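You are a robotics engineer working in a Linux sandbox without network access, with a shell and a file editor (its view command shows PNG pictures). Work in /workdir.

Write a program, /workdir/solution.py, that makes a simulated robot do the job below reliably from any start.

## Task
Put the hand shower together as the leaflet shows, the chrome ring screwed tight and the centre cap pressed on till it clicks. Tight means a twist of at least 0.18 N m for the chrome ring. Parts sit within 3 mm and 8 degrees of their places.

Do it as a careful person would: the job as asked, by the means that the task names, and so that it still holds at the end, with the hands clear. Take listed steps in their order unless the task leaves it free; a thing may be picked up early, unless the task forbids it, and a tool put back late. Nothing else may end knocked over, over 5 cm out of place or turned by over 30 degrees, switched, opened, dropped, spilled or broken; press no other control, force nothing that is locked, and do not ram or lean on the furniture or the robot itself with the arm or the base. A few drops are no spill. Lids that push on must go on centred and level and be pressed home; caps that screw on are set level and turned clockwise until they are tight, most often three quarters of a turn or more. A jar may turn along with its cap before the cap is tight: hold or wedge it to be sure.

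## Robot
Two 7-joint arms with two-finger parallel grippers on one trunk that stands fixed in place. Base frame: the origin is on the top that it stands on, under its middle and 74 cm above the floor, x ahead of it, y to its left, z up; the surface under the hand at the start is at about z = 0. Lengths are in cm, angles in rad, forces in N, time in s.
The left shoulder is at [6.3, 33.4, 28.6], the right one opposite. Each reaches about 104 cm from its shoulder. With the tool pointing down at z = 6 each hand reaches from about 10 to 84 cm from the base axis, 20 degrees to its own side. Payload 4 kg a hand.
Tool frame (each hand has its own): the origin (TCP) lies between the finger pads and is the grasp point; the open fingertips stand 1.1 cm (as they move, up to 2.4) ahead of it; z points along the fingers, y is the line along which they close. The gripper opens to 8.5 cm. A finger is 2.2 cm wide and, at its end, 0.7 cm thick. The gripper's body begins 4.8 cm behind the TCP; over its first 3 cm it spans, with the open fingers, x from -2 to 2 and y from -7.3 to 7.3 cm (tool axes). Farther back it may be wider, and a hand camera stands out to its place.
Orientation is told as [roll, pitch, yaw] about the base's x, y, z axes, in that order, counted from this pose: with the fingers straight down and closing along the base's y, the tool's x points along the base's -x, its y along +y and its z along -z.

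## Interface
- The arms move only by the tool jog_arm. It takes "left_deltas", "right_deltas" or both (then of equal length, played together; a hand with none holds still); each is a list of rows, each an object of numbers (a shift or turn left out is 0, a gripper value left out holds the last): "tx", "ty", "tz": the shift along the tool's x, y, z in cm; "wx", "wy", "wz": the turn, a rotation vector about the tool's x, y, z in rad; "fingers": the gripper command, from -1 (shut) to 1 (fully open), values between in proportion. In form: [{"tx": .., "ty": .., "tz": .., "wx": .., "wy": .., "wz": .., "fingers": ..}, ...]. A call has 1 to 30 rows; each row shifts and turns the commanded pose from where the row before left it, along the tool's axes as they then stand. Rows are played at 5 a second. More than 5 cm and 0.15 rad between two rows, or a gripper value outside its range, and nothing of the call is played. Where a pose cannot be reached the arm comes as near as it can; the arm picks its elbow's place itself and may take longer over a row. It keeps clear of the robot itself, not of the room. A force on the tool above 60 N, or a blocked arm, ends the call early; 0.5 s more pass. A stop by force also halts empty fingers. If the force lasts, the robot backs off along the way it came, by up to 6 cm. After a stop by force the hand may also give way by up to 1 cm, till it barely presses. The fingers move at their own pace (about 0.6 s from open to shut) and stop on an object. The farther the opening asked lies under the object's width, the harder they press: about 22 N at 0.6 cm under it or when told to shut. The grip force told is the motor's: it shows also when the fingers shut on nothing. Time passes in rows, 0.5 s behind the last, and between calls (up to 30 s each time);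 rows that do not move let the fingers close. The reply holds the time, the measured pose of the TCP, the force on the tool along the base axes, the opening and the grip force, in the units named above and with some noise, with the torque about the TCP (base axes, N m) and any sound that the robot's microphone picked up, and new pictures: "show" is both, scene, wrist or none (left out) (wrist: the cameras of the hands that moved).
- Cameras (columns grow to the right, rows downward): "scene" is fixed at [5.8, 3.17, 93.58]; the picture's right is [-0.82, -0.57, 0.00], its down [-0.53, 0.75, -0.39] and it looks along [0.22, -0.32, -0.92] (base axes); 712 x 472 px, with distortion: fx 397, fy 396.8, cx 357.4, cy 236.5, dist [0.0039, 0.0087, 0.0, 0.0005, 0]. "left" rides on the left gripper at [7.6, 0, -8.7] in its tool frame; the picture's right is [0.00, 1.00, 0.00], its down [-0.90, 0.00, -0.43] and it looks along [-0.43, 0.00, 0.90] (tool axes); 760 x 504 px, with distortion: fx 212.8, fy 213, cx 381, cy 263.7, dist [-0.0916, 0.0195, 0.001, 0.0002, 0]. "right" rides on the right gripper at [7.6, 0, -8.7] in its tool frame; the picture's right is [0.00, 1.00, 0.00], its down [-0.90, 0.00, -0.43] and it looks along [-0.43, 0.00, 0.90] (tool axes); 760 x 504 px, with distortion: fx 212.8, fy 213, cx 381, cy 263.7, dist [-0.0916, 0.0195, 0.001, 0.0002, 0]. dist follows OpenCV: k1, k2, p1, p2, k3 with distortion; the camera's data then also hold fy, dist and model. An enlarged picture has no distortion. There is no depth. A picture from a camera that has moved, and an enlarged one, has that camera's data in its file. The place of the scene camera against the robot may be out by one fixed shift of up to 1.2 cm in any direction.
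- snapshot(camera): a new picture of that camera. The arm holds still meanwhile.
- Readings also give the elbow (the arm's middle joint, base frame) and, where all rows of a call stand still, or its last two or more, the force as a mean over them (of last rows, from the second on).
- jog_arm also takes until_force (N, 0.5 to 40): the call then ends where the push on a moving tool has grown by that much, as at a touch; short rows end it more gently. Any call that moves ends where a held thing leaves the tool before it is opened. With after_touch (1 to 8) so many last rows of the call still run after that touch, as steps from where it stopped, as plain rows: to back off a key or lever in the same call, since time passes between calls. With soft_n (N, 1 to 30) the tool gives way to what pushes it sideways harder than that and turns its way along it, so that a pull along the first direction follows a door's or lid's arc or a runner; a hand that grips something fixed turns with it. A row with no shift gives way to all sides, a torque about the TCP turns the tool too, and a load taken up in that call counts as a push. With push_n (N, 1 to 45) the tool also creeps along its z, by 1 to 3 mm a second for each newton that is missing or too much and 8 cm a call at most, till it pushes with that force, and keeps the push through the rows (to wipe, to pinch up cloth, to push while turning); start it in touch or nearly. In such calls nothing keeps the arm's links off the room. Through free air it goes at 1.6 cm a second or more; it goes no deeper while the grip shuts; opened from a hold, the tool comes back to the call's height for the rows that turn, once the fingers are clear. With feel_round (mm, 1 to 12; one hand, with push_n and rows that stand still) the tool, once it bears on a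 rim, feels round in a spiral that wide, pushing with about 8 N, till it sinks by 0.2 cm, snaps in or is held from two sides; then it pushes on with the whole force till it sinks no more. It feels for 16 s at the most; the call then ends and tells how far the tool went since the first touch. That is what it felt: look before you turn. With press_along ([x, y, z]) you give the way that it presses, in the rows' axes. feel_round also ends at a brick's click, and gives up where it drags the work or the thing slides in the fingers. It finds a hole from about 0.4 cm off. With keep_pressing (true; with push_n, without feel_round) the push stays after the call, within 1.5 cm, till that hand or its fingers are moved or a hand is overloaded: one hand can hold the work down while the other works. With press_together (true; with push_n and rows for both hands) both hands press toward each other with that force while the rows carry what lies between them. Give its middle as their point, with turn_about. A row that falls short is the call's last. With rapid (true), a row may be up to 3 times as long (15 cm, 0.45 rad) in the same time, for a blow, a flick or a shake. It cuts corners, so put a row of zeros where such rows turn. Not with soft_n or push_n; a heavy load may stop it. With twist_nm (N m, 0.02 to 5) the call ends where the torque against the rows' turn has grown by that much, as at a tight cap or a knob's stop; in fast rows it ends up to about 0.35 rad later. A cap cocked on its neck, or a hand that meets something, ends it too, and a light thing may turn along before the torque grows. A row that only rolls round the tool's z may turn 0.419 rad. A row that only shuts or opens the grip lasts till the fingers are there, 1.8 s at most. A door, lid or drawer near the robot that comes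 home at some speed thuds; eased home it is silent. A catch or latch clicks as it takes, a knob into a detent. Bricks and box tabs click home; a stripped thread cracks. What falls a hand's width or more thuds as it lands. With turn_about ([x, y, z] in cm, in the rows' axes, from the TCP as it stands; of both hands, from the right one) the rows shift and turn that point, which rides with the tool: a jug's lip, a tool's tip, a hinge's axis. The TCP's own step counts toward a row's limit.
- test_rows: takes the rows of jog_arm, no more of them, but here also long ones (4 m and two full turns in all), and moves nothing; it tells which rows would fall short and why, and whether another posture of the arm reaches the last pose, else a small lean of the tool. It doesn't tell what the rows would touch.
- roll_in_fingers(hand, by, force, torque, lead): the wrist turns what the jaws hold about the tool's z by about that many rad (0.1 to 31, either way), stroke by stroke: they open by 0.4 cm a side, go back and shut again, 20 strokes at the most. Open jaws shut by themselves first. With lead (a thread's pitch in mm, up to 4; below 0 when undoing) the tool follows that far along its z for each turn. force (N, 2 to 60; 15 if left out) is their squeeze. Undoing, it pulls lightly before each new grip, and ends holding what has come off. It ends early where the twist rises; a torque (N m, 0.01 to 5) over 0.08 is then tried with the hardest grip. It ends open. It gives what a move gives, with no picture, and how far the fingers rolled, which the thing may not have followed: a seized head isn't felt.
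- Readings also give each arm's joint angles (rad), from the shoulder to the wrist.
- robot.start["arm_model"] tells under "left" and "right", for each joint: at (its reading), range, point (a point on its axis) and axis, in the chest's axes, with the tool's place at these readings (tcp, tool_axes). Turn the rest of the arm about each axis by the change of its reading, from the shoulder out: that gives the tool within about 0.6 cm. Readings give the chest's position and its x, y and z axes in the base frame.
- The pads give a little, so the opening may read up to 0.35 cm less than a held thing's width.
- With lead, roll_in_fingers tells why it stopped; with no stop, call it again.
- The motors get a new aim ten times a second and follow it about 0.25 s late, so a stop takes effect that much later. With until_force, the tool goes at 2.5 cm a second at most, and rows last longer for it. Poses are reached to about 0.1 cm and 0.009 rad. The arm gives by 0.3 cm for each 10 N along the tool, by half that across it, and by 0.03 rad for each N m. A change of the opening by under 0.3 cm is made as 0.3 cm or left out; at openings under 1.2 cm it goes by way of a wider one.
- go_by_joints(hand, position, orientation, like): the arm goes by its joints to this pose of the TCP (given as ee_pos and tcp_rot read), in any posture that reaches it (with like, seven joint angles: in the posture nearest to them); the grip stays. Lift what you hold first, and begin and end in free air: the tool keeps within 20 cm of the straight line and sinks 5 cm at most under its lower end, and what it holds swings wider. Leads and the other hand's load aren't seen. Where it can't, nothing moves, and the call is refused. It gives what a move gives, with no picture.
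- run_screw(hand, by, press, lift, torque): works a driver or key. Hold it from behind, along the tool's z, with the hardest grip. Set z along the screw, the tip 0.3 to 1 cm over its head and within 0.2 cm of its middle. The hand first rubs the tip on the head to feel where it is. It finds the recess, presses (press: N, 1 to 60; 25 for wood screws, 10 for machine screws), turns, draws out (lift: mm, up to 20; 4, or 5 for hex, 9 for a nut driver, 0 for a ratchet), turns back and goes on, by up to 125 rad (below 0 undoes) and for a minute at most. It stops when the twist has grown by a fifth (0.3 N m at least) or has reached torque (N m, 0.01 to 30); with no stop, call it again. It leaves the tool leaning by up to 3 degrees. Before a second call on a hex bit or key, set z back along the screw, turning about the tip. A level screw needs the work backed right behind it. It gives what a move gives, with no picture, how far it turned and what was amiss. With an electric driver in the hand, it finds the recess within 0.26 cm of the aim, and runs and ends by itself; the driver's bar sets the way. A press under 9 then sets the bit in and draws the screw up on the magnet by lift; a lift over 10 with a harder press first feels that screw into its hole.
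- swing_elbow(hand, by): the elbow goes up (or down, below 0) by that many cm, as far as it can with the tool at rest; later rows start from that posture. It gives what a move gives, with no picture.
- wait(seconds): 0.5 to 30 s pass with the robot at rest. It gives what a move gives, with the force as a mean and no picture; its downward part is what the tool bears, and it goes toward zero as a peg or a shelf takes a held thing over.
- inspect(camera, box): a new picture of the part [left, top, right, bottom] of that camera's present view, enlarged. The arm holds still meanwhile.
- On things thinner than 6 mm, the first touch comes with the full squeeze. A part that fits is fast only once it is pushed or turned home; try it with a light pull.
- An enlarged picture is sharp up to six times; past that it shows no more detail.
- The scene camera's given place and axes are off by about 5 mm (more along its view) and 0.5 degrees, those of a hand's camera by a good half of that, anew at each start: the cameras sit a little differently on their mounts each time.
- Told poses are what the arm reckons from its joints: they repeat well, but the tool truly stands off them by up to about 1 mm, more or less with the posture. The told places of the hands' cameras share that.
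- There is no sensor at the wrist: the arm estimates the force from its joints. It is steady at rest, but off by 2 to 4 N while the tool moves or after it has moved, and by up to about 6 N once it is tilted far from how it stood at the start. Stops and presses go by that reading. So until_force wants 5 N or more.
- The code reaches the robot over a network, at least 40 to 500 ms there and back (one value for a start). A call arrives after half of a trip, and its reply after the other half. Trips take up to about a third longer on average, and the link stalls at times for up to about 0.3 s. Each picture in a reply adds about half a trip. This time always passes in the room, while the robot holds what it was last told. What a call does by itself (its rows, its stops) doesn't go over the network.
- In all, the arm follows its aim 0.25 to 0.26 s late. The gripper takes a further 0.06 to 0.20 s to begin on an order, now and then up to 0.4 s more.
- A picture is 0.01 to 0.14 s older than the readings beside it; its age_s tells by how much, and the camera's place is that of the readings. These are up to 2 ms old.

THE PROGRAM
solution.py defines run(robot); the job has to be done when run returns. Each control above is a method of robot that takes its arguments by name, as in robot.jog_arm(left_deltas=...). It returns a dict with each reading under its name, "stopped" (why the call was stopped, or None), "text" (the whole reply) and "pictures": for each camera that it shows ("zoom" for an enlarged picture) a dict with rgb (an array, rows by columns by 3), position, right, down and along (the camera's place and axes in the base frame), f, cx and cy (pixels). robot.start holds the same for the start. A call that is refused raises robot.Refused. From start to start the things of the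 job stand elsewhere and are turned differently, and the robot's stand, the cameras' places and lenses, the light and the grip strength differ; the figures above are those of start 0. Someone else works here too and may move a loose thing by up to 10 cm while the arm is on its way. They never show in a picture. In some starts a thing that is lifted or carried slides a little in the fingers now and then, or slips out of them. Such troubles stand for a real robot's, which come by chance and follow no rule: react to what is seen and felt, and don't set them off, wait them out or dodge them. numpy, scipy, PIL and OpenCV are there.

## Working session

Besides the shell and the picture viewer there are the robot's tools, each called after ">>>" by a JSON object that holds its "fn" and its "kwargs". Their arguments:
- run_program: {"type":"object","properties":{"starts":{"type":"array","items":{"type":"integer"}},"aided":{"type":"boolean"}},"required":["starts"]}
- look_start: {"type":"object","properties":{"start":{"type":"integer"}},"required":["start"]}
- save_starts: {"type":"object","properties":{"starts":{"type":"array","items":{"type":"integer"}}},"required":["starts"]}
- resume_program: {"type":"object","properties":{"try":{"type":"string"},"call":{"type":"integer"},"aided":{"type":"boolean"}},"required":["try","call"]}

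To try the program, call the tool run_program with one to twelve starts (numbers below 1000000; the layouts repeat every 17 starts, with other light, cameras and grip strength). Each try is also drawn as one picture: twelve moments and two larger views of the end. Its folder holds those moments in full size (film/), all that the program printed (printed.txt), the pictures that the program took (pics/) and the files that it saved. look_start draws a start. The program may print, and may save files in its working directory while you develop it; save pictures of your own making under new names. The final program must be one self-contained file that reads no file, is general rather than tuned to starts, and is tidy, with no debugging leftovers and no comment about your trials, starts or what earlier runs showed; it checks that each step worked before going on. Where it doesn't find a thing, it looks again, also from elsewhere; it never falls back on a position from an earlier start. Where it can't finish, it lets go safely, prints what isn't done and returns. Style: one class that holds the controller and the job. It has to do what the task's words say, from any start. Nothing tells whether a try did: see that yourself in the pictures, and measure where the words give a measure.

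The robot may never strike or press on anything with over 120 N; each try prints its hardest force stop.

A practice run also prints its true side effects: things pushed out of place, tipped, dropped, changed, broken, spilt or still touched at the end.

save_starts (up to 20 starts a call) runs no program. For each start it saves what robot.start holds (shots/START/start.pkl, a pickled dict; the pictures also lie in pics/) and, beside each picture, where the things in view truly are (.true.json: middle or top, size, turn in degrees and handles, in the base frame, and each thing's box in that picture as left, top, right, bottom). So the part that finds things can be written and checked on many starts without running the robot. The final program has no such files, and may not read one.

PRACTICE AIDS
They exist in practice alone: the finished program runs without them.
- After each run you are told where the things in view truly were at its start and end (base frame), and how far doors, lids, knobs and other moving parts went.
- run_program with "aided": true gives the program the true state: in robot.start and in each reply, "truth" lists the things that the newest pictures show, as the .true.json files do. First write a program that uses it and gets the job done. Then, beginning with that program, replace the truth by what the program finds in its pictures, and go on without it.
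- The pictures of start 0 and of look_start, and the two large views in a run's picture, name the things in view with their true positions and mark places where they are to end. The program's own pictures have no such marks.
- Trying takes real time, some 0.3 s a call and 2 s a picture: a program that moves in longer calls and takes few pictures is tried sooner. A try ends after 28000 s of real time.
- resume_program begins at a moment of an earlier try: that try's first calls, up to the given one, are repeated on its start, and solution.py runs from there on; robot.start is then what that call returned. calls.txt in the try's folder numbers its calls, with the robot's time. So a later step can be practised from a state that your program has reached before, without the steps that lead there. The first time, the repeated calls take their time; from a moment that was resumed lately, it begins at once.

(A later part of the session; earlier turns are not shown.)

```bash
cd /workdir && cat dev0.py dev1.py dev2.py dev3.py lay.py t_room.py mont.py solution.py an1.py an2.py; ls runs | tail -30
```

```text
import numpy as np, cv2, pickle, time, os, sys
from scipy.spatial.transform import Rotation as Rot
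R0=np.diag([-1.,1,-1])
def proj(p,X):
    d=np.asarray(X,float)-p['position']
    z=d@p['along']; x=d@p['right']/z; y=d@p['down']/z
    if 'dist' in p:
        k1,k2,p1,p2,k3=p['dist']; r2=x*x+y*y; g=1+k1*r2+k2*r2*r2+k3*r2**3
        x,y=x*g+2*p1*x*y+p2*(r2+2*x*x), y*g+p1*(r2+2*y*y)+2*p2*x*y
    return np.stack([p['cx']+p['f']*x, p['cy']+p.get('fy',p['f'])*y],-1)
def down(yaw,tilt=0): return Rot.from_euler('z',yaw).as_matrix()@Rot.from_euler('y',-tilt).as_matrix()@R0
class D:
    def __init__(s,robot):
        s.r=robot; s.st=dict(robot.start); s.cmd={}; s.log=[]
        for h in ('left','right'): s.cmd[h]=s.pose(h)
        s.cam=pickle.load(open('/workdir/shots/5/start.pkl','rb'))['pictures']
        s.T={t['name']:t for t in robot.start.get('truth',[])}
    def pose(s,h):
        return np.array(s.st[h+'_ee_pos']), Rot.from_euler('xyz',s.st[h+'_tcp_rot']).as_matrix()@R0
    def upd(s,r):
        s.st.update(r)
        for t in r.get('truth',[]): s.T[t['name']]=t
        return r
    def rows(s,h,p,R,step=4.0,ang=0.14,frm=None):
        p0,Ra=frm or s.cmd[h]; p=np.array(p,float)
        w=Rot.from_matrix(Ra.T@R).as_rotvec()
        n=int(max(1,np.ceil(np.linalg.norm(p-p0)/step),np.ceil(np.linalg.norm(w)/ang)))
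        out=[]
        for i in range(n):
            Ri=Ra@Rot.from_rotvec(w*i/n).as_matrix()
            t=Ri.T@(p-p0)/n
            out.append(dict(zip(('tx','ty','tz','wx','wy','wz'),map(float,[*t,*(w/n)]))))
        return out
    def move(s,h,p,R=None,step=4.0,fingers=None,verbose=False,**kw):
        R=s.cmd[h][1] if R is None else R
        rows=s.rows(h,p,R,step)
        s.cmd[h]=(np.array(p,float),R)
        if fingers is not None: rows[0]['fingers']=fingers
        if not kw: rows.append({})
        for i in range(0,len(rows),30):
            r=s.upd(s.r.jog_arm(**{h+'_deltas':rows[i:i+30]},**kw))
            if r['stopped']: print('STOP',r['stopped']); s.cmd[h]=(s.pose(h)[0],R); break
        q,Q=s.pose(h)
        if verbose: print('move',h,np.round(p,2),'err',np.round(q-p,3),np.round(Rot.from_matrix(Q@R.T).as_rotvec(),4),'F',s.st[h+'_ft_force'],'w',s.st[h+'_width'],s.st[h+'_finger_force'],'t',s.st['time'],s.st[h+'_joint angles'])
        return r
    def grip(s,h,w):
        r=s.upd(s.r.jog_arm(**{h+'_deltas':[{'fingers':float(np.clip(w/4.25-1,-1,1))}]}))
        print('grip',w,'->',s.st[h+'_width'],s.st[h+'_finger_force'],s.st[h+'_ft_force'],r['stopped'])
        return r
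    def campose(s,h):
        p,R=s.pose(h); c=dict(s.cam[h])
        c['position']=p+R@[7.6,0,-8.7]; c['right']=R@[0,1,0]; c['down']=R@[-.9025,0,-.4308]; c['along']=R@[-.4308,0,.9025]
        return c
    def zoom(s,h,X,half=63,tag=''):
        c=s.campose(h) if h!='scene' else s.cam['scene']
        u,v=proj(c,X)
        H,W=c['rgb'].shape[:2]
        u=np.clip(u,half,W-half); v=np.clip(v,half*2/3,H-half*2/3)
        r=s.r.inspect(camera=h,box=[int(u-half),int(v-half*2/3),int(u+half),int(v+half*2/3)])
        for t in r.get('truth',[]): s.T[t['name']]=t
        p=r['pictures']['zoom']
        s.log.append(dict(tag=tag,pic=p,pose=s.pose(h) if h!='scene' else None,h=h,X=X,T=dict(s.T)))
        return p
    def save(s): pickle.dump(s.log,open('log.pkl','wb'))
from dev0 import *
from scipy.optimize import least_squares
from scipy.ndimage import map_coordinates,gaussian_filter
def corr(p,x):
    A=np.stack([p['right'],p['down'],p['along']],1); q=dict(p)
    q['position']=p['position']+A@x[:3]
    B=A@Rot.from_rotvec(x[3:6]).as_matrix()
    q['right'],q['down'],q['along']=B.T
    return q
def back(p,uv,z):
    d=p['along']+(uv[...,:1]-p['cx'])/p['f']*p['right']+(uv[...,1:]-p['cy'])/p['f']*p['down']
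    return p['position']+d*((z-p['position'][2])/d[...,2:])
def edges(p,c,r,w,pol=0,n=120):
    g=gaussian_filter(np.sqrt(p['rgb'].astype(float)),(1,1,0))
    a=np.arange(n)*2*np.pi/n; s=np.arange(-w,w,0.004)
    e=np.stack([np.cos(a),np.sin(a),0*a],1)
    uv=proj(p,c+e[:,None]*(r+s)[None,:,None])
    v=np.stack([map_coordinates(g[...,k],[uv[...,1],uv[...,0]],order=1,mode='nearest') for k in range(3)],-1)
    d=np.gradient(gaussian_filter(v,(0,2,0)),axis=1); d=d.sum(2)*pol if pol else np.linalg.norm(d,axis=2)
    k=d.argmax(1); return uv[np.arange(n),k],d.max(1)
def circ(p,c,r,pol=0,ws=(.25,.12,.06)):
    c=np.array(c,float)
    for w in ws:
        e=edges(p,c,r,w,pol); P=back(p,e[0],c[2])[:,:2]
        s=least_squares(lambda y:np.linalg.norm(P-y[:2],axis=1)-y[2],[*c[:2],r],loss='cauchy',f_scale=w/6)
        c[:2]=s.x[:2]
    print('  circ',c.round(3),s.x[2].round(3),np.median(abs(s.fun)).round(4))
    return c
def tip(w): return -3.23+np.sqrt(5.715**2-(w/2-.49)**2)
# top, rim radius, width, bottom
PART={'seal ring':(1.5,2.88,5.7,1.1),'inlet strainer':(1.6,.363,1.0,0),'diverter disc':(1.0,2.385,4.8,0),'pulse wheel':(.9,.33,2.85,0),
 'spray chamber':(1.3,2.375,4.75,0),'nozzle plate':(1.5,2.39,4.8,1.1),'chrome ring':(3.7,2.07,5.7,0),'centre cap':(1.2,.79,1.6,0)}
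class E(D):
    cal=np.load('/workdir/cal5.npy')[:6]
    def fine(s,h,p,R,tol=.045):
        p=np.array(p,float)
        s.move(h,p,R)
        for k in range(5):
            e=p-s.pose(h)[0]
            if np.linalg.norm(e[:2])<tol and abs(e[2])<.08: break
            s.move(h,s.cmd[h][0]+e*.8,R)
        s.cmd[h]=(s.cmd[h][0],R)
        print('  fine',k,e.round(2))
    def rel(s,h,v,**kw): return s.move(h,s.cmd[h][0]+v,**kw)
    def top(s,h,c,r,yaw,z,pol=0,half=75,tag=''):
        R=down(yaw); s.move(h,np.array([c[0],c[1],z])-7.6*R[:,0],R)
        return circ(corr(s.zoom(h,c,half,tag),s.cal),c,r,pol)
    def tr(s,n):
        t=s.T[n]; print('  T',n,t['centre'],t['size'],t['yaw'],t['tilt'],t['foot_top_z'],{k:v for k,v in t.items() if k not in('name','centre','size','yaw','tilt','foot_top_z')})
    def pick(s,h,n,yaw,squeeze,dz=0.1,side=0):
        top,r,w,bot=PART[n]; w=.57 if side else w; c=np.array(s.T[n]['centre']); c[2]=top; R=down(yaw)
        s.move(h,[c[0],c[1],13],R,fingers=min(1,(w+1.6)/4.25-1))
        c=s.top(h,c,r,yaw,top+7,tag=n)
        z=bot+dz+tip(w)
        g=c+side*R[:,1]
        s.move(h,[g[0],g[1],z+3],R)
        s.fine(h,[g[0],g[1],z],R,tol=.08)
        s.grip(h,w-squeeze)
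        c=circ(corr(s.zoom(h,c,85,n+' gripped'),s.cal),c,r,ws=(.15,.06))
        p,Q=s.pose(h); off=Q.T@(c-p); print('  off',off.round(3))
        s.move(h,[g[0],g[1],13],R)
        p,Q=s.pose(h); c2=circ(corr(s.zoom(h,p+Q@off,85,n+' lifted'),s.cal),p+Q@off,r,ws=(.15,.06)); print('  off',(Q.T@(c2-p)).round(3))
        s.tr(n)
        return off
    def lower(s,h,dz,f=6,step=.15):
        r=s.rel(h,[0,0,-dz],step=step,until_force=f)
        print('  lowered to',s.pose(h)[0],s.st[h+'_ft_force'],[l for l in r['text'].split('\n') if 'sound' in l or 'hear' in l])
        return r
from dev1 import *
def begin(robot):
    r=robot.wait(seconds=.5)
    robot.start.update({k:v for k,v in r.items() if k not in('pictures','truth')})
    return E(robot)
def txt(r,*keys): print('   ',[l for l in r['text'].split('\n') if not l.startswith(('left_','right_','chest'))])
import numpy as np, cv2, pickle
from scipy.spatial.transform import Rotation as Rot
from dev0 import proj
SIDE={'left':1,'right':-1}
def frame(q): return Rot.from_euler('ZY',[q[3],-q[4]]).as_matrix()*[1,-1,-1]
class M:
    def __init__(s,robot):
        s.r=robot; s.st=dict(robot.start); s.aim={}; s.log=[]
        for h in SIDE:
            p=np.array(s.st[h+'_ee_pos']); az=np.arctan2(p[1]-33*SIDE[h],p[0]-6)
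            psi=az-SIDE[h]*s.st[h+'_joint angles'][6]; y=s.st[h+'_tcp_rot'][2]+np.pi
            s.aim[h]=np.array([*p,y+2*np.pi*np.round((psi-y)/2/np.pi),0])
    def rows(s,a,b):
        n=int(max(1,np.ceil(np.linalg.norm(b[:3]-a[:3])/4),np.ceil(np.linalg.norm(b[3:]-a[3:])/.14)))
        Q=np.linspace(a,b,n+1); out=[]
        for u,v in zip(Q,Q[1:]):
            R=frame(u); out.append(dict(zip(('tx','ty','tz','wx','wy','wz'),map(float,[*(v-u)[:3]@R,*Rot.from_matrix(R.T@frame(v)).as_rotvec()]))))
        return out
    def go(s,h,q):
        q=np.array(q,float); rows=s.rows(s.aim[h],q)+[{}]
        for i in range(0,len(rows),30):
            r=s.r.jog_arm(**{h+'_deltas':rows[i:i+30]}); s.st.update(r)
            if r['stopped']: print('STOP',r['stopped'])
        s.aim[h]=q
        print(h,q.round(2),(r[h+'_ee_pos']-q[:3]).round(2),r[h+'_joint angles'],r[h+'_elbow'],r['time'])
    def shot(s,h,box=None,tag=''):
        r=s.r.inspect(camera=h,box=box) if box else s.r.snapshot(camera=h)
        p=r['pictures']['zoom' if box else h]
        s.log.append(dict(pic=p,h=h,q=s.aim.get(h),tag=tag,truth=r.get('truth'))); return p
    def save(s):
        for e in s.log: e['pic']['rgb']=cv2.imencode('.png',e['pic']['rgb'])[1]
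        pickle.dump(s.log,open('log.pkl','wb'))
def load(f):
    L=pickle.load(open(f,'rb'))
    for e in L: e['pic']['rgb']=cv2.imdecode(e['pic']['rgb'],1)
    return L
import json,glob,numpy as np,cv2,pickle
def truth(n):
    T={}
    for f in glob.glob(f'/workdir/shots/{n}/pics/*.true.json'):
        j=json.load(open(f))
        for t in (j if isinstance(j,list) else j.get('things',j)): T[t['name']]=t
    return T
if __name__=='__main__':
    print(open('shots/0/pics/000_scene.true.json').read()[:700])
    ims=[]
    col={'seal ring':(0,0,0),'inlet strainer':(0,0,255),'diverter disc':(255,0,0),'pulse wheel':(0,140,255),'spray chamber':(0,160,0),'nozzle plate':(180,180,180),'chrome ring':(90,90,90),'centre cap':(120,0,120)}
    for n in range(17):
        T=truth(n); im=np.full((330,390,3),255,np.uint8)
        P=lambda x,y:(int(195-y*2.7),int(290-x*2.7))
        for y in(-33.4,33.4): cv2.circle(im,P(6.3,y),22,(200,200,200),-1); cv2.circle(im,P(6.3,y),int(73*2.7),(225,225,225),1)
        cv2.circle(im,P(0,0),12,(100,100,100),-1)
        for k,t in T.items():
            c=np.array(t['centre']); a=np.radians(t['yaw']); u=np.array([np.cos(a),np.sin(a),0]); v=np.array([-u[1],u[0],0])
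            if k=='leaflet':
                cv2.polylines(im,[np.array([P(*(c+21*i*u+9.65*j*v)[:2]) for i,j in((1,1),(1,-1),(-1,-1),(-1,1))])],True,(0,100,100),1); cv2.line(im,P(*(c+21*u-9.65*v)[:2]),P(*(c-21*u-9.65*v)[:2]),(0,100,100),3)
            elif k=='shower handle':
                cv2.circle(im,P(*(c-8.05*u)[:2]),8,(200,100,200),-1); cv2.line(im,P(*(c-8*u)[:2]),P(*(c+11*u)[:2]),(200,100,200),6)
            else: cv2.circle(im,P(*c[:2]),max(3,int(t['size'][0]*1.35)),col[k],-1)
        cv2.putText(im,f'{n} ({len(T)})',(5,20),0,.6,(0,0,0),1); cv2.rectangle(im,(0,0),(389,329),(0,0,0),1); ims.append(im)
    ims+=[ims[0]*0+255]*3
    cv2.imwrite('v/a.png',np.vstack([np.hstack(ims[i*5:i*5+5]) for i in range(4)]))
    s=pickle.load(open('shots/0/start.pkl','rb')); print(s.keys()); print(json.dumps(s['arm_model'],default=lambda a:np.asarray(a).tolist()))
import pickle,numpy as np,time,sys
from types import SimpleNamespace as NS
from main import *
from lay import truth
for n in range(34):
    s=pickle.load(open(f'shots/{n}/start.pkl','rb')); A=ShowerAssembly(NS(start=s)); t0=time.time()
    sc=A.map_room([A.view(p) for p in s['pictures'].values()])
    t=truth(n)['leaflet']; aw=np.radians(t['yaw']+90); foot=np.array(t['centre'])*[1,1,0]-9.65*unit(aw); e=A.leaflet[0]-foot
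    print(n,round(sc,2),'err back %.1f side %.1f ang %.1f'%(e@unit(aw),e@unit(aw+np.pi/2),np.degrees(wrap(A.leaflet[1]-aw))),'wall %.1f %.0f'%(A.wall[0],np.degrees(A.wall[1])),'%.1fs'%(time.time()-t0))
import cv2,numpy as np,sys,glob,os
def mont(files,out,cols=2,w=712,gamma=1.0):
    ims=[]
    for x in files:
        im=cv2.imread(x) if isinstance(x,str) else x
        h=int(w*2/3)
        s=min(w/im.shape[1],h/im.shape[0])
        im=cv2.resize(im,None,fx=s,fy=s,interpolation=cv2.INTER_AREA if s<1 else cv2.INTER_CUBIC)
        c=np.zeros((h,w,3),np.uint8); c[:min(h,im.shape[0]),:min(w,im.shape[1])]=im[:h,:w]
        if gamma!=1: c=(255*(c/255.)**gamma).astype(np.uint8)
        if isinstance(x,str): cv2.putText(c,os.path.basename(x)[:-4],(4,16),0,0.55,(0,255,255),1)
        ims.append(c)
    while len(ims)%cols: ims.append(ims[0]*0)
    cv2.imwrite(out,np.vstack([np.hstack(ims[i:i+cols]) for i in range(0,len(ims),cols)]))
if __name__=='__main__':
    cols=int(sys.argv[1]); w=int(sys.argv[2]); g=float(sys.argv[3])
    mont(sys.argv[4:],'/workdir/v/a.png',cols,w,g)
import sys; sys.path.insert(0,'/workdir')
from dev3 import *
def run(robot):
    d=M(robot)
    for h,s in SIDE.items():
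        d.go(h,[*d.aim[h][:2],37,*d.aim[h][3:]])
    for h,s in SIDE.items():
        d.go(h,[36,29*s,37,-s*np.pi/2,0])
        r=robot.swing_elbow(hand=h,by=20); print(r['stopped'],r[h+'_joint angles'],r[h+'_elbow'],r['time'])
    h='right'
    d.go(h,[30,-5,25,1.5,0]); d.shot(h)
    for q in ([0,0,25,1.5,0],[0,0,3,1.5,0],[8,0,2,0,0],[10,0,2,0,0],[8.3,3.3,2,0,0],[8.3,3.3,2,3,0],[10,21,2,1.5,0],[16,-39,2,0,0],[16,-39,2,2,.6],[30,29,25,1.5,0],[36,15,30,1.5,0]):
        q=np.array(q,float); R=frame(d.aim[h]); a=d.aim[h]
        rows=d.rows(a,q)[:30]
        try: print(q,len(rows),robot.test_rows(right_deltas=rows)['text'][:400])
        except Exception as e: print(q,e)
    d.go(h,[25,0,12,0,0]); d.shot(h)
    d.go(h,[25,-10,22,.5,0]); d.shot(h)
    d.go(h,[25,-10,22,2.6,.9]); d.shot(h)
    d.go(h,[25,10,22,3.4,.9]); d.shot(h)
    d.shot('scene',[250,0,712,300]); d.shot(h,[100,0,400,300]); print(d.log[-1]['pic']['rgb'].shape); d.shot(h,[100,0,300,300]); print(d.log[-1]['pic']['rgb'].shape); d.shot(h,[100,100,150,150]); print(d.log[-1]['pic']['rgb'].shape)
    d.save()
import pickle,numpy as np,cv2
from dev0 import *
from scipy.optimize import least_squares
from scipy.ndimage import map_coordinates,gaussian_filter
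L=pickle.load(open('runs/006_start5/log.pkl','rb'))
def corr(p,x):
    A=np.stack([p['right'],p['down'],p['along']],1); q=dict(p)
    q['position']=p['position']+A@x[:3]
    B=A@Rot.from_rotvec(x[3:6]).as_matrix()
    q['right'],q['down'],q['along']=B.T
    return q
def back(p,uv,z):
    d=p['along']+(uv[...,:1]-p['cx'])/p['f']*p['right']+(uv[...,1:]-p['cy'])/p['f']*p['down']
    return p['position']+d*((z-p['position'][2])/d[...,2:])
def edges(p,c,r,w,pol=-1,n=120):
    g=gaussian_filter(p['rgb'].astype(float).mean(2),1)
    a=np.arange(n)*2*np.pi/n; s=np.arange(-w,w,0.004)
    e=np.stack([np.cos(a),np.sin(a),0*a],1)
    uv=proj(p,c+e[:,None]*(r+s)[None,:,None])
    v=map_coordinates(g,[uv[...,1],uv[...,0]],order=1,mode='nearest')
    d=np.gradient(gaussian_filter(v,(0,2)),axis=1); d=d*pol if pol else abs(d)
    k=d.argmax(1); return uv[np.arange(n),k],d.max(1)
if __name__=='__main__':
    H=[l for l in L if l['tag']=='head']
    print(H[0]['pic']['f'],H[0]['pic']['rgb'].shape)
    x=np.zeros(6); c=np.array([37.09,-10.76,2.9]); r=2.47
    for w in (0.6,0.3,0.1,0.06):
        E=[edges(corr(l['pic'],x),c,r,w) for l in H]
        def f(y): return np.concatenate([np.linalg.norm((back(corr(l['pic'],y[:6]),e[0],y[8])-y[6:9])[:,:2],axis=1)-y[9] for l,e in zip(H,E)])
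        s=least_squares(f,np.r_[x,c,r],loss='cauchy',f_scale=w/6)
        x,c,r=s.x[:6],s.x[6:9],s.x[9]
        print(np.round(s.x,4),np.median(abs(s.fun)))
    for l,e in zip(H,E):
        P=back(corr(l['pic'],x),e[0],c[2])[:,:2]
        s=least_squares(lambda y:np.linalg.norm(P-y[:2],axis=1)-y[2],[*c[:2],r],loss='cauchy',f_scale=.01)
        print(np.round(s.x-[*c[:2],0],3),np.median(abs(s.fun)).round(4))
    np.save('cal5.npy',np.r_[x,c,r])
from an1 import *
y=np.load('cal5.npy'); x=y[:6]
def rect(p,c,half,n=640):
    s=np.linspace(-half,half,n); X,Y=np.meshgrid(s,-s)
    uv=proj(p,np.stack([X+c[0],Y+c[1],X*0+c[2]],-1)).astype(np.float32)
    im=cv2.remap(p['rgb'][:,:,::-1],uv[...,0],uv[...,1],cv2.INTER_CUBIC)
    im=(255*(im/255.)**.55).astype(np.uint8)
    for t in np.arange(-3,3.01,.1):
        u=int(round((t+half)/2/half*(n-1))); big=abs(t*2-round(t*2))<.01
        cv2.line(im,(u,n//2-(9 if big else 3)),(u,n//2+(9 if big else 3)),(0,255,255),1)
    return im
out=[]
H=[l for l in L if l['tag']=='head']
out.append(rect(corr(H[0]['pic'],x),y[6:9],3.1))
for n,z,r,half in [('diverter disc',1.0,2.4,2.6),('nozzle plate',1.5,2.3,2.6),('seal ring',1.5,2.85,3.1),('pulse wheel',.9,.33,1.7),('inlet strainer',1.6,.35,.8),('chrome ring',3.7,2.0,3.1),('spray chamber',1.3,2.3,2.6),('centre cap',1.2,.8,1)]:
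    V=[l for l in L if l['tag']==n]; c=np.array(V[0]['X']); c[2]=z
    p=corr(V[1]['pic'],x)
    for w in (.15,.08,.05):
        e=edges(p,c,r,w,0); P=back(p,e[0],z)[:,:2]
        s=least_squares(lambda y:np.linalg.norm(P-y[:2],axis=1)-y[2],[*c[:2],r],loss='cauchy',f_scale=.01)
        c[:2]=s.x[:2]; r=s.x[2]
    print(n,c.round(3),r.round(3),V[0]['T'][n]['yaw'])
    out.append(rect(p,c,half))
cv2.imwrite('v/a.png',np.vstack([np.hstack(out[i:i+3]) for i in (0,3,6)]))
002_start6
003_start9
004_start1
005_start1
006_start5
007_start5
008_start5
009_start5
010_start5
011_start5
012_start5
013_start5
014_start5
015_start5
016_start5
017_start5
018_start5
019_start5
020_start5
021_start5
023_start19
```

View /workdir/start0/pics/000_scene.png

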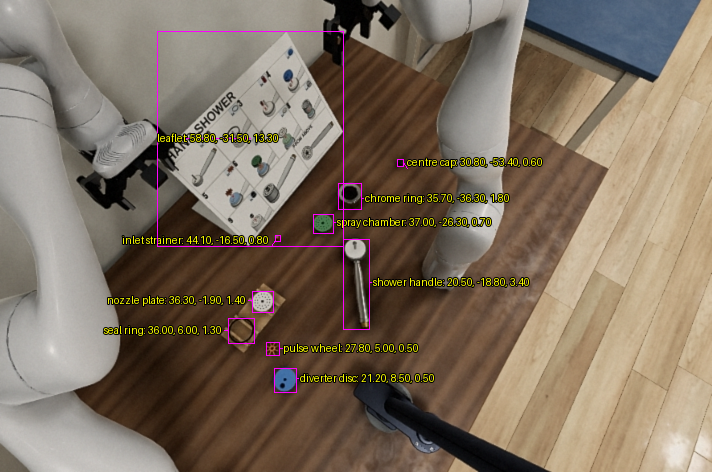

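```bash
cd /workdir && sed -n 328,368p main.py; python lay.py > /dev/null; cat runs/020_start5/printed.txt | head -80; ls runs/020_start5
```

```text
    def corrected(view, error):
        return SimpleNamespace(**{**vars(view), 'position': view.position + view.axes @ error[:3],
                                  'axes': view.axes @ Rotation.from_rotvec(error[3:6]).as_matrix()})

    @staticmethod
    def project(view, points):
        """Pixels of points; far outside the picture for those the camera faces away from."""
        rays = (points - view.position) @ view.axes
        flat = rays[..., :2] / np.maximum(rays[..., 2:], 1e-3)
        square = (flat ** 2).sum(-1, keepdims=True)
        bent = flat * (1 + view.dist[0] * square + view.dist[1] * square ** 2)
        return np.where(square < 9, view.middle + view.focal * bent, -1e4)

    @staticmethod
    def unproject(view, pixels, height):
        """The points at that height behind pixels of an enlarged picture."""
        rays = np.append((pixels - view.middle) / view.focal, np.ones_like(pixels[..., :1]), -1) @ view.axes.T
        return view.position + rays * ((height - view.position[2]) / rays[..., 2])[..., None]

    def sample(self, view, image, points, border=cv2.BORDER_REPLICATE):
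        pixels = self.project(view, points).astype(np.float32)
        return cv2.remap(image, pixels[..., 0], pixels[..., 1], cv2.INTER_LINEAR, borderMode=border)

    def from_above(self, view, image, middle, half, cell, border=cv2.BORDER_REPLICATE):
        """The level plane through `middle` as a map with rows along x, and the points of that map."""
        steps = np.arange(-round(half / cell), round(half / cell) + 1) * cell
        points = (grid(steps, steps, [0]) + middle[:3]).reshape(len(steps), len(steps), 3)
        blur = 0.4 * cell * view.focal[0] / length(middle[:3] - view.position)
        return self.sample(view, cv2.GaussianBlur(image, None, max(blur, 0.7)), points, border), points

    @staticmethod
    def colours(rgb):
        """Masks of the colours that tell the parts, the leaflet and the table apart."""
        rgb = rgb.astype(np.float32) + 4
        light, red, yellow = np.log(rgb.mean(-1)), np.log(rgb[..., 0] / rgb[..., 1]), np.log(rgb[..., 1] / rgb[..., 2])
        wood = (red > 0.1) & (yellow > 0.05) & (red + yellow > 0.28) & (light > 3.2)
        table_light, table_red = (np.median(tone[wood]) if wood.any() else 9 for tone in (light, red))
        return {'wood': wood,
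                'white': (abs(red) + abs(yellow) < 0.24) & (light > 4.75),
                'dark': (light < table_light - 0.9) | (light < table_light + 0.2) & (red + yellow < table_red),
                'blue': (red < -0.08) & (yellow < -0.08),
grip 2.3 -> 2.29 0.0 [1.4, -0.7, 0.8] None
grip 0 -> 0.0 28.1 [1.5, 0.0, -0.9] None
  T centre cap [36.6, -10.6, 6.6] [1.6, 1.6, 1.2] 56.0 0 [6.0, 7.2] {}
STOP stopped in row 15 (right hand): the force on the tool changed by as much as was asked; the commanded pose now lies on the row's line, as far along as the tool got
  lowered to [ 36.61 -10.52   9.58] [0.1, -0.3, 1.6] []
    ['time: 307.0', "right joints allow a turn about the tool's z of: [4.712, -3.665]", "stopped in row 15 (right hand): the force on the tool changed by as much as was asked; the commanded pose now lies on the row's line, as far along as the tool got"]
    ['time: 308.8', "right joints allow a turn about the tool's z of: [4.712, -3.665]"]
10 [36.63, -10.51, 9.54] [-1.7, -1.7, 10.4] 0.0 ['stopped', 'text', 'time', 'truth', 'pictures']
  T centre cap [36.6, -10.6, 6.6] [1.6, 1.6, 1.2] 56.0 0 [6.0, 7.2] {}
    ['time: 310.7', "right joints allow a turn about the tool's z of: [4.712, -3.665]"]
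15 [36.64, -10.53, 9.55] [-2.5, -2.0, 14.7] 0.0 ['stopped', 'text', 'time', 'truth', 'pictures']
  T centre cap [36.6, -10.6, 6.6] [1.6, 1.6, 1.2] 56.0 0 [6.0, 7.2] {}
    ['time: 312.7', "right joints allow a turn about the tool's z of: [4.712, -3.665]"]
20 [36.65, -10.51, 9.53] [-3.5, -3.0, 19.6] 0.0 ['stopped', 'text', 'time', 'truth', 'pictures']
  T centre cap [36.6, -10.5, 6.6] [1.6, 1.6, 1.2] 56.0 0 [5.9, 7.2] {}
    ['time: 314.7', "right joints allow a turn about the tool's z of: [4.712, -3.665]", 'heard: snap']
25 [36.61, -10.49, 9.41] [-4.1, -4.2, 26.4] 0.0 ['stopped', 'text', 'time', 'heard', 'truth', 'pictures']
  T centre cap [36.6, -10.5, 6.5] [1.6, 1.6, 1.2] 56.0 0 [5.9, 7.1] {}
    ['time: 316.7', "right joints allow a turn about the tool's z of: [4.712, -3.665]"]
30 [36.64, -10.47, 9.41] [-5.1, -5.1, 31.2] 0.0 ['stopped', 'text', 'time', 'truth', 'pictures']
  T centre cap [36.6, -10.5, 6.5] [1.6, 1.6, 1.2] 56.0 0 [5.8, 7.1] {}
    ['time: 318.6', "right joints allow a turn about the tool's z of: [4.712, -3.665]"]
35 [36.65, -10.45, 9.4] [-4.5, -5.6, 35.0] 0.0 ['stopped', 'text', 'time', 'truth', 'pictures']
  T centre cap [36.7, -10.5, 6.5] [1.6, 1.6, 1.2] 56.0 0 [5.9, 7.1] {}
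    ['time: 320.6', "right joints allow a turn about the tool's z of: [4.712, -3.665]"]
40 [36.68, -10.41, 9.39] [-5.7, -6.1, 39.6] 0.0 ['stopped', 'text', 'time', 'truth', 'pictures']
  T centre cap [36.7, -10.5, 6.5] [1.6, 1.6, 1.2] 56.0 0 [5.8, 7.1] {}
    ['time: 322.6', "right joints allow a turn about the tool's z of: [4.712, -3.665]"]
45 [36.7, -10.38, 9.38] [-6.4, -7.0, 44.3] 0.0 ['stopped', 'text', 'time', 'truth', 'pictures']
  T centre cap [36.7, -10.5, 6.5] [1.6, 1.6, 1.2] 56.0 0 [5.8, 7.1] {}
  T centre cap [36.7, -10.5, 6.5] [1.6, 1.6, 1.2] 56.0 0 [5.9, 7.1] {}
calls.txt
film
film.png
pics
printed.txt
solution.py
```

View /workdir/v/a.png

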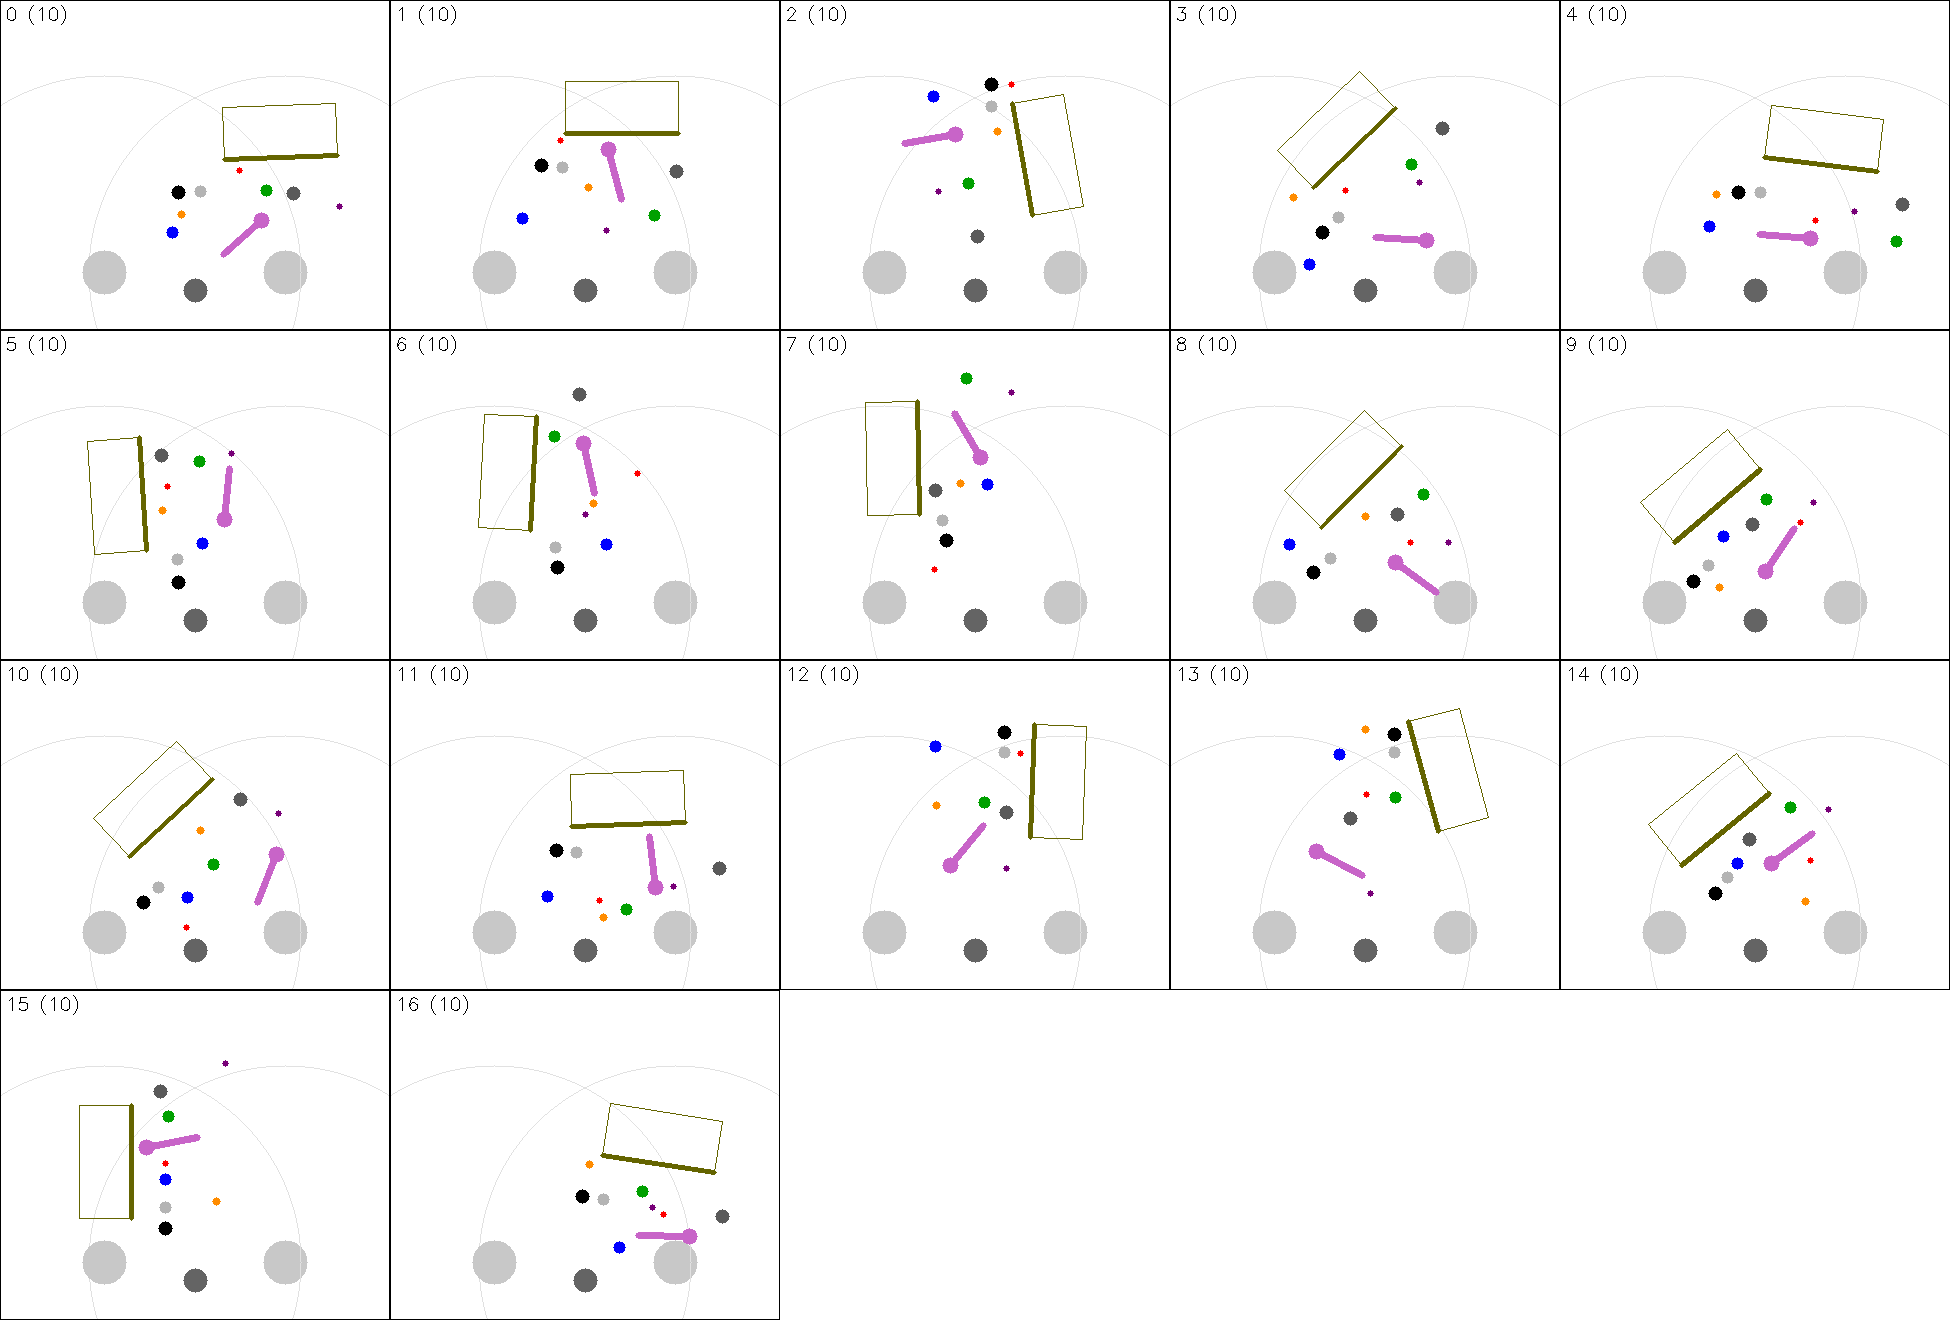

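```bash
cd /workdir && for r in 012 013 016 017 018 019; do echo "=== $r"; cat runs/${r}_start5/solution.py; done 2>/dev/null | head -220
```

```text
=== 012
import sys; sys.path.insert(0,'/workdir')
from dev1 import *
def run(robot):
    d=E(robot); h='right'
    d.move('left',[35,30,35],down(0),verbose=True)
    t=d.T['shower handle']; a=np.radians(t['yaw']); u=np.array([np.cos(a),np.sin(a),0]); head=np.array(t['centre'])-8.05*u; head[2]=2.88
    def look(z=2.88,r=2.5,pol=-1):
        nonlocal head
        t=d.T['shower handle']; a=np.radians(t['yaw']); u=np.array([np.cos(a),np.sin(a),0]); head=np.array(t['centre'])-8.05*u
        head[2]=z
        head=d.top(h,head,r,yaw,14,pol,half=55,tag='head')
    def put(n,off,target,seat,z0,yaw,w=None):
        top,r,w0,bot=PART[n]; R=down(yaw); w=w or w0+1
        p=np.array([target[0],target[1],z0+top-bot])-R@off
        d.move(h,[p[0],p[1],13],R)
        d.fine(h,p,R)
        d.zoom(h,[*target[:2],z0],85,n+' above')
        d.lower(h,z0-seat+.2)
        print('  bottom at',(d.pose(h)[0]+R@off)[2]-top+bot)
        d.zoom(h,[*target[:2],seat],85,n+' down'); d.tr(n)
        d.grip(h,w)
        d.move(h,[p[0],p[1],13],R)
        d.zoom(h,[*target[:2],seat],55,n+' left'); d.tr(n); d.tr('shower handle')
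    d.move(h,[20,0,13],down(-1.57))
    yaw=-3.14
    off=d.pick(h,'seal ring',yaw,.57,dz=.05,side=2.6)
    yaw=-1.57
    look()
    put('seal ring',off,head,2.3,3.2,yaw,1.22)
    yaw=-1.2
    off=d.pick(h,'inlet strainer',yaw,.5,dz=.8)
    yaw=a-3.14
    look()
    put('inlet strainer',off,head-1.35*u,2.0,3.2,yaw)
    dy=np.radians(d.T['diverter disc']['yaw'])
    yaw=dy-2*np.pi+1.5
    off=d.pick(h,'diverter disc',yaw,.6)
    yaw=a+1.5-2*np.pi
    for y in (-3.3,yaw): d.move(h,[*head[:2],14],down(y))
    look()
    put('diverter disc',off,head,2.88,7,yaw)
    for y in (-3.3,-2): d.move(h,[*head[:2],14],down(y))
    yaw=np.radians(d.T['pulse wheel']['yaw']+22.5-45*6)
    off=d.pick(h,'pulse wheel',yaw,.6)
    yaw=-2
    d.move(h,[*head[:2],14],down(yaw))
    look(3.88,2.385,0)
    put('pulse wheel',off,head,3.88,7,yaw)
    off=d.pick(h,'spray chamber',-1.5,.6)
    d.move(h,[*head[:2],14],down(yaw))
    look(3.88,2.385,0)
    put('spray chamber',off,head,3.88,7,yaw)
    off=d.pick(h,'nozzle plate',-1.57,.6,dz=.05)
    d.move(h,[*head[:2],14],down(yaw))
    look(5.18,2.375,0)
    put('nozzle plate',off,head,5.18,7,yaw)
    off=d.pick(h,'chrome ring',-1.2,.6,dz=1.5)
    d.move(h,[*head[:2],14],down(yaw))
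    look(5.6,2.39,0)
    d.save()
=== 013
import sys; sys.path.insert(0,'/workdir')
from dev1 import *
def run(robot):
    d=E(robot); h='right'
    p,R=d.pose(h); print(p, d.st[h+'_tcp_rot'], d.st[h+'_ft_force'])
    d.tr('diverter disc'); d.tr('shower handle')
    r=d.upd(robot.jog_arm(right_deltas=[{}]*3,push_n=8,feel_round=2))
    print(r['text'])
    d.zoom(h,[36.8,-10.7,5],85)
    d.tr('diverter disc'); d.tr('shower handle'); d.tr('inlet strainer')
=== 016
import sys; sys.path.insert(0,'/workdir')
from dev2 import *
def run(robot):
    d=begin(robot); h='right'
    def show(r,tag=''):
        print(tag,r['time'],r['right_ee_pos'],r['right_tcp_rot'],r['right_ft_force'],r['right_wrist_torque'],r['left_ft_force'],r['left_wrist_torque'],r['right_width'],r['stopped'],[l for l in r['text'].split('\n') if 'sound' in l or 'hear' in l or 'micro' in l])
    show(d.st)
    for s in range(4):
        for k in range(5):
            r=d.upd(robot.jog_arm(right_deltas=[{'wz':.15}]*4,push_n=6,twist_nm=.3)); show(r)
            if r['stopped'] and 'torque' in r['stopped']: break
        d.zoom(h,[36.6,-10.6,6],100); d.tr('chrome ring')
        if r['stopped'] and 'torque' in r['stopped']: break
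        d.grip(h,6.8)
        r=d.upd(robot.jog_arm(right_deltas=[{'wz':-.375}]*8+[{}])); show(r,'back')
        d.grip(h,5.2)
    txt(r)
    r=d.upd(robot.wait(seconds=1)); show(r,'wait')
=== 017
import sys; sys.path.insert(0,'/workdir')
from dev2 import *
def run(robot):
    d=begin(robot); h='right'
    def show(r,tag=''):
        print(tag,r['time'],r['right_ee_pos'],r['right_tcp_rot'][2],r['right_ft_force'],r['right_wrist_torque'][2],r['left_ft_force'],r['left_wrist_torque'][2],r['right_width'],r['stopped'],[l for l in r['text'].split('\n') if 'sound' in l or 'hear' in l or 'micro' in l])
    show(d.st)
    d.grip(h,0)
    n=0
    for k in range(14):
        r=d.upd(robot.jog_arm(right_deltas=[{'wz':.06}]*4,push_n=6,twist_nm=.3)); show(r)
        d.zoom(h,[36.6,-10.6,6],100); t=d.T['chrome ring']; print(t['yaw'],t['foot_top_z'],d.T['shower handle']['yaw'])
        if r['stopped'] and 'torque' in r['stopped']:
            n+=1; txt(r)
            r=d.upd(robot.wait(seconds=1)); show(r,'wait')
            if n==2: break
=== 018
import sys; sys.path.insert(0,'/workdir')
from dev2 import *
def run(robot):
    d=begin(robot); h='right'
    def show(r,tag=''):
        print(tag,r['time'],r['right_ee_pos'],r['right_tcp_rot'][2],r['right_ft_force'],r['right_wrist_torque'][2],r['left_ft_force'],r['left_wrist_torque'][2],r['right_width'],r['stopped'],[l for l in r['text'].split('\n') if 'sound' in l or 'hear' in l or 'micro' in l])
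    def st():
        d.zoom(h,[36.6,-10.6,6],100); t=d.T['chrome ring']; print(t['yaw'],t['foot_top_z'],d.T['shower handle']['yaw'])
    show(d.st)
    r=d.upd(robot.roll_in_fingers(hand=h,by=20,force=25,torque=.35,lead=2.2)); show(r); txt(r); st()
    print([k for k in r.keys()])
    r=d.upd(robot.roll_in_fingers(hand=h,by=2,force=25,torque=.35,lead=2.2)); show(r); txt(r); st()
    d.grip(h,0)
    for tw in (.2,.3,.5,.8,1.2):
        r=d.upd(robot.jog_arm(right_deltas=[{'wz':.03}]*12,twist_nm=tw)); show(r,tw); st()
        r=d.upd(robot.wait(seconds=1)); show(r,'wait')
=== 019
import sys; sys.path.insert(0,'/workdir')
from dev2 import *
def run(robot):
    d=begin(robot); h='right'
    print(d.st['right_tcp_rot'],d.st['right_joint angles'])
    d.cmd[h]=(d.cmd[h][0],down(d.st['right_tcp_rot'][2]))
    d.rel(h,[0,0,8])
    d.grip('left',5); d.rel('left',[0,0,14]); d.move('left',[40,15,35],down(1.5))
    d.move(h,[36,-10,14],down(-3)); d.move(h,[36,-10,14],down(-2))
    d.T['centre cap']=dict(centre=[61.8,-13.4,.6])
    off=d.pick(h,'centre cap',-2,.5,dz=.45)
    head=d.top(h,[36.6,-10.5,6.1],2.07,-2,14,0,half=55,tag='head')
    R=down(-2)
    p=np.array([head[0],head[1],7+1.2])-R@off
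    d.move(h,[p[0],p[1],13],R); d.fine(h,p,R)
    d.zoom(h,head,85)
    r=d.lower(h,1.5); txt(r); d.tr('centre cap'); d.zoom(h,head,85)
    r=d.upd(robot.jog_arm(right_deltas=[{}]*3,push_n=8,feel_round=2)); txt(r); d.tr('centre cap'); print(r['right_ee_pos'],r['right_ft_force'])
    for f in (12,18,25,32,40):
        r=d.upd(robot.jog_arm(right_deltas=[{}]*6,push_n=f)); txt(r);  print(f,r['right_ee_pos'],r['right_ft_force'],[k for k in r if not k.startswith(('left','right'))]); d.zoom(h,head,85); d.tr('centre cap')
```

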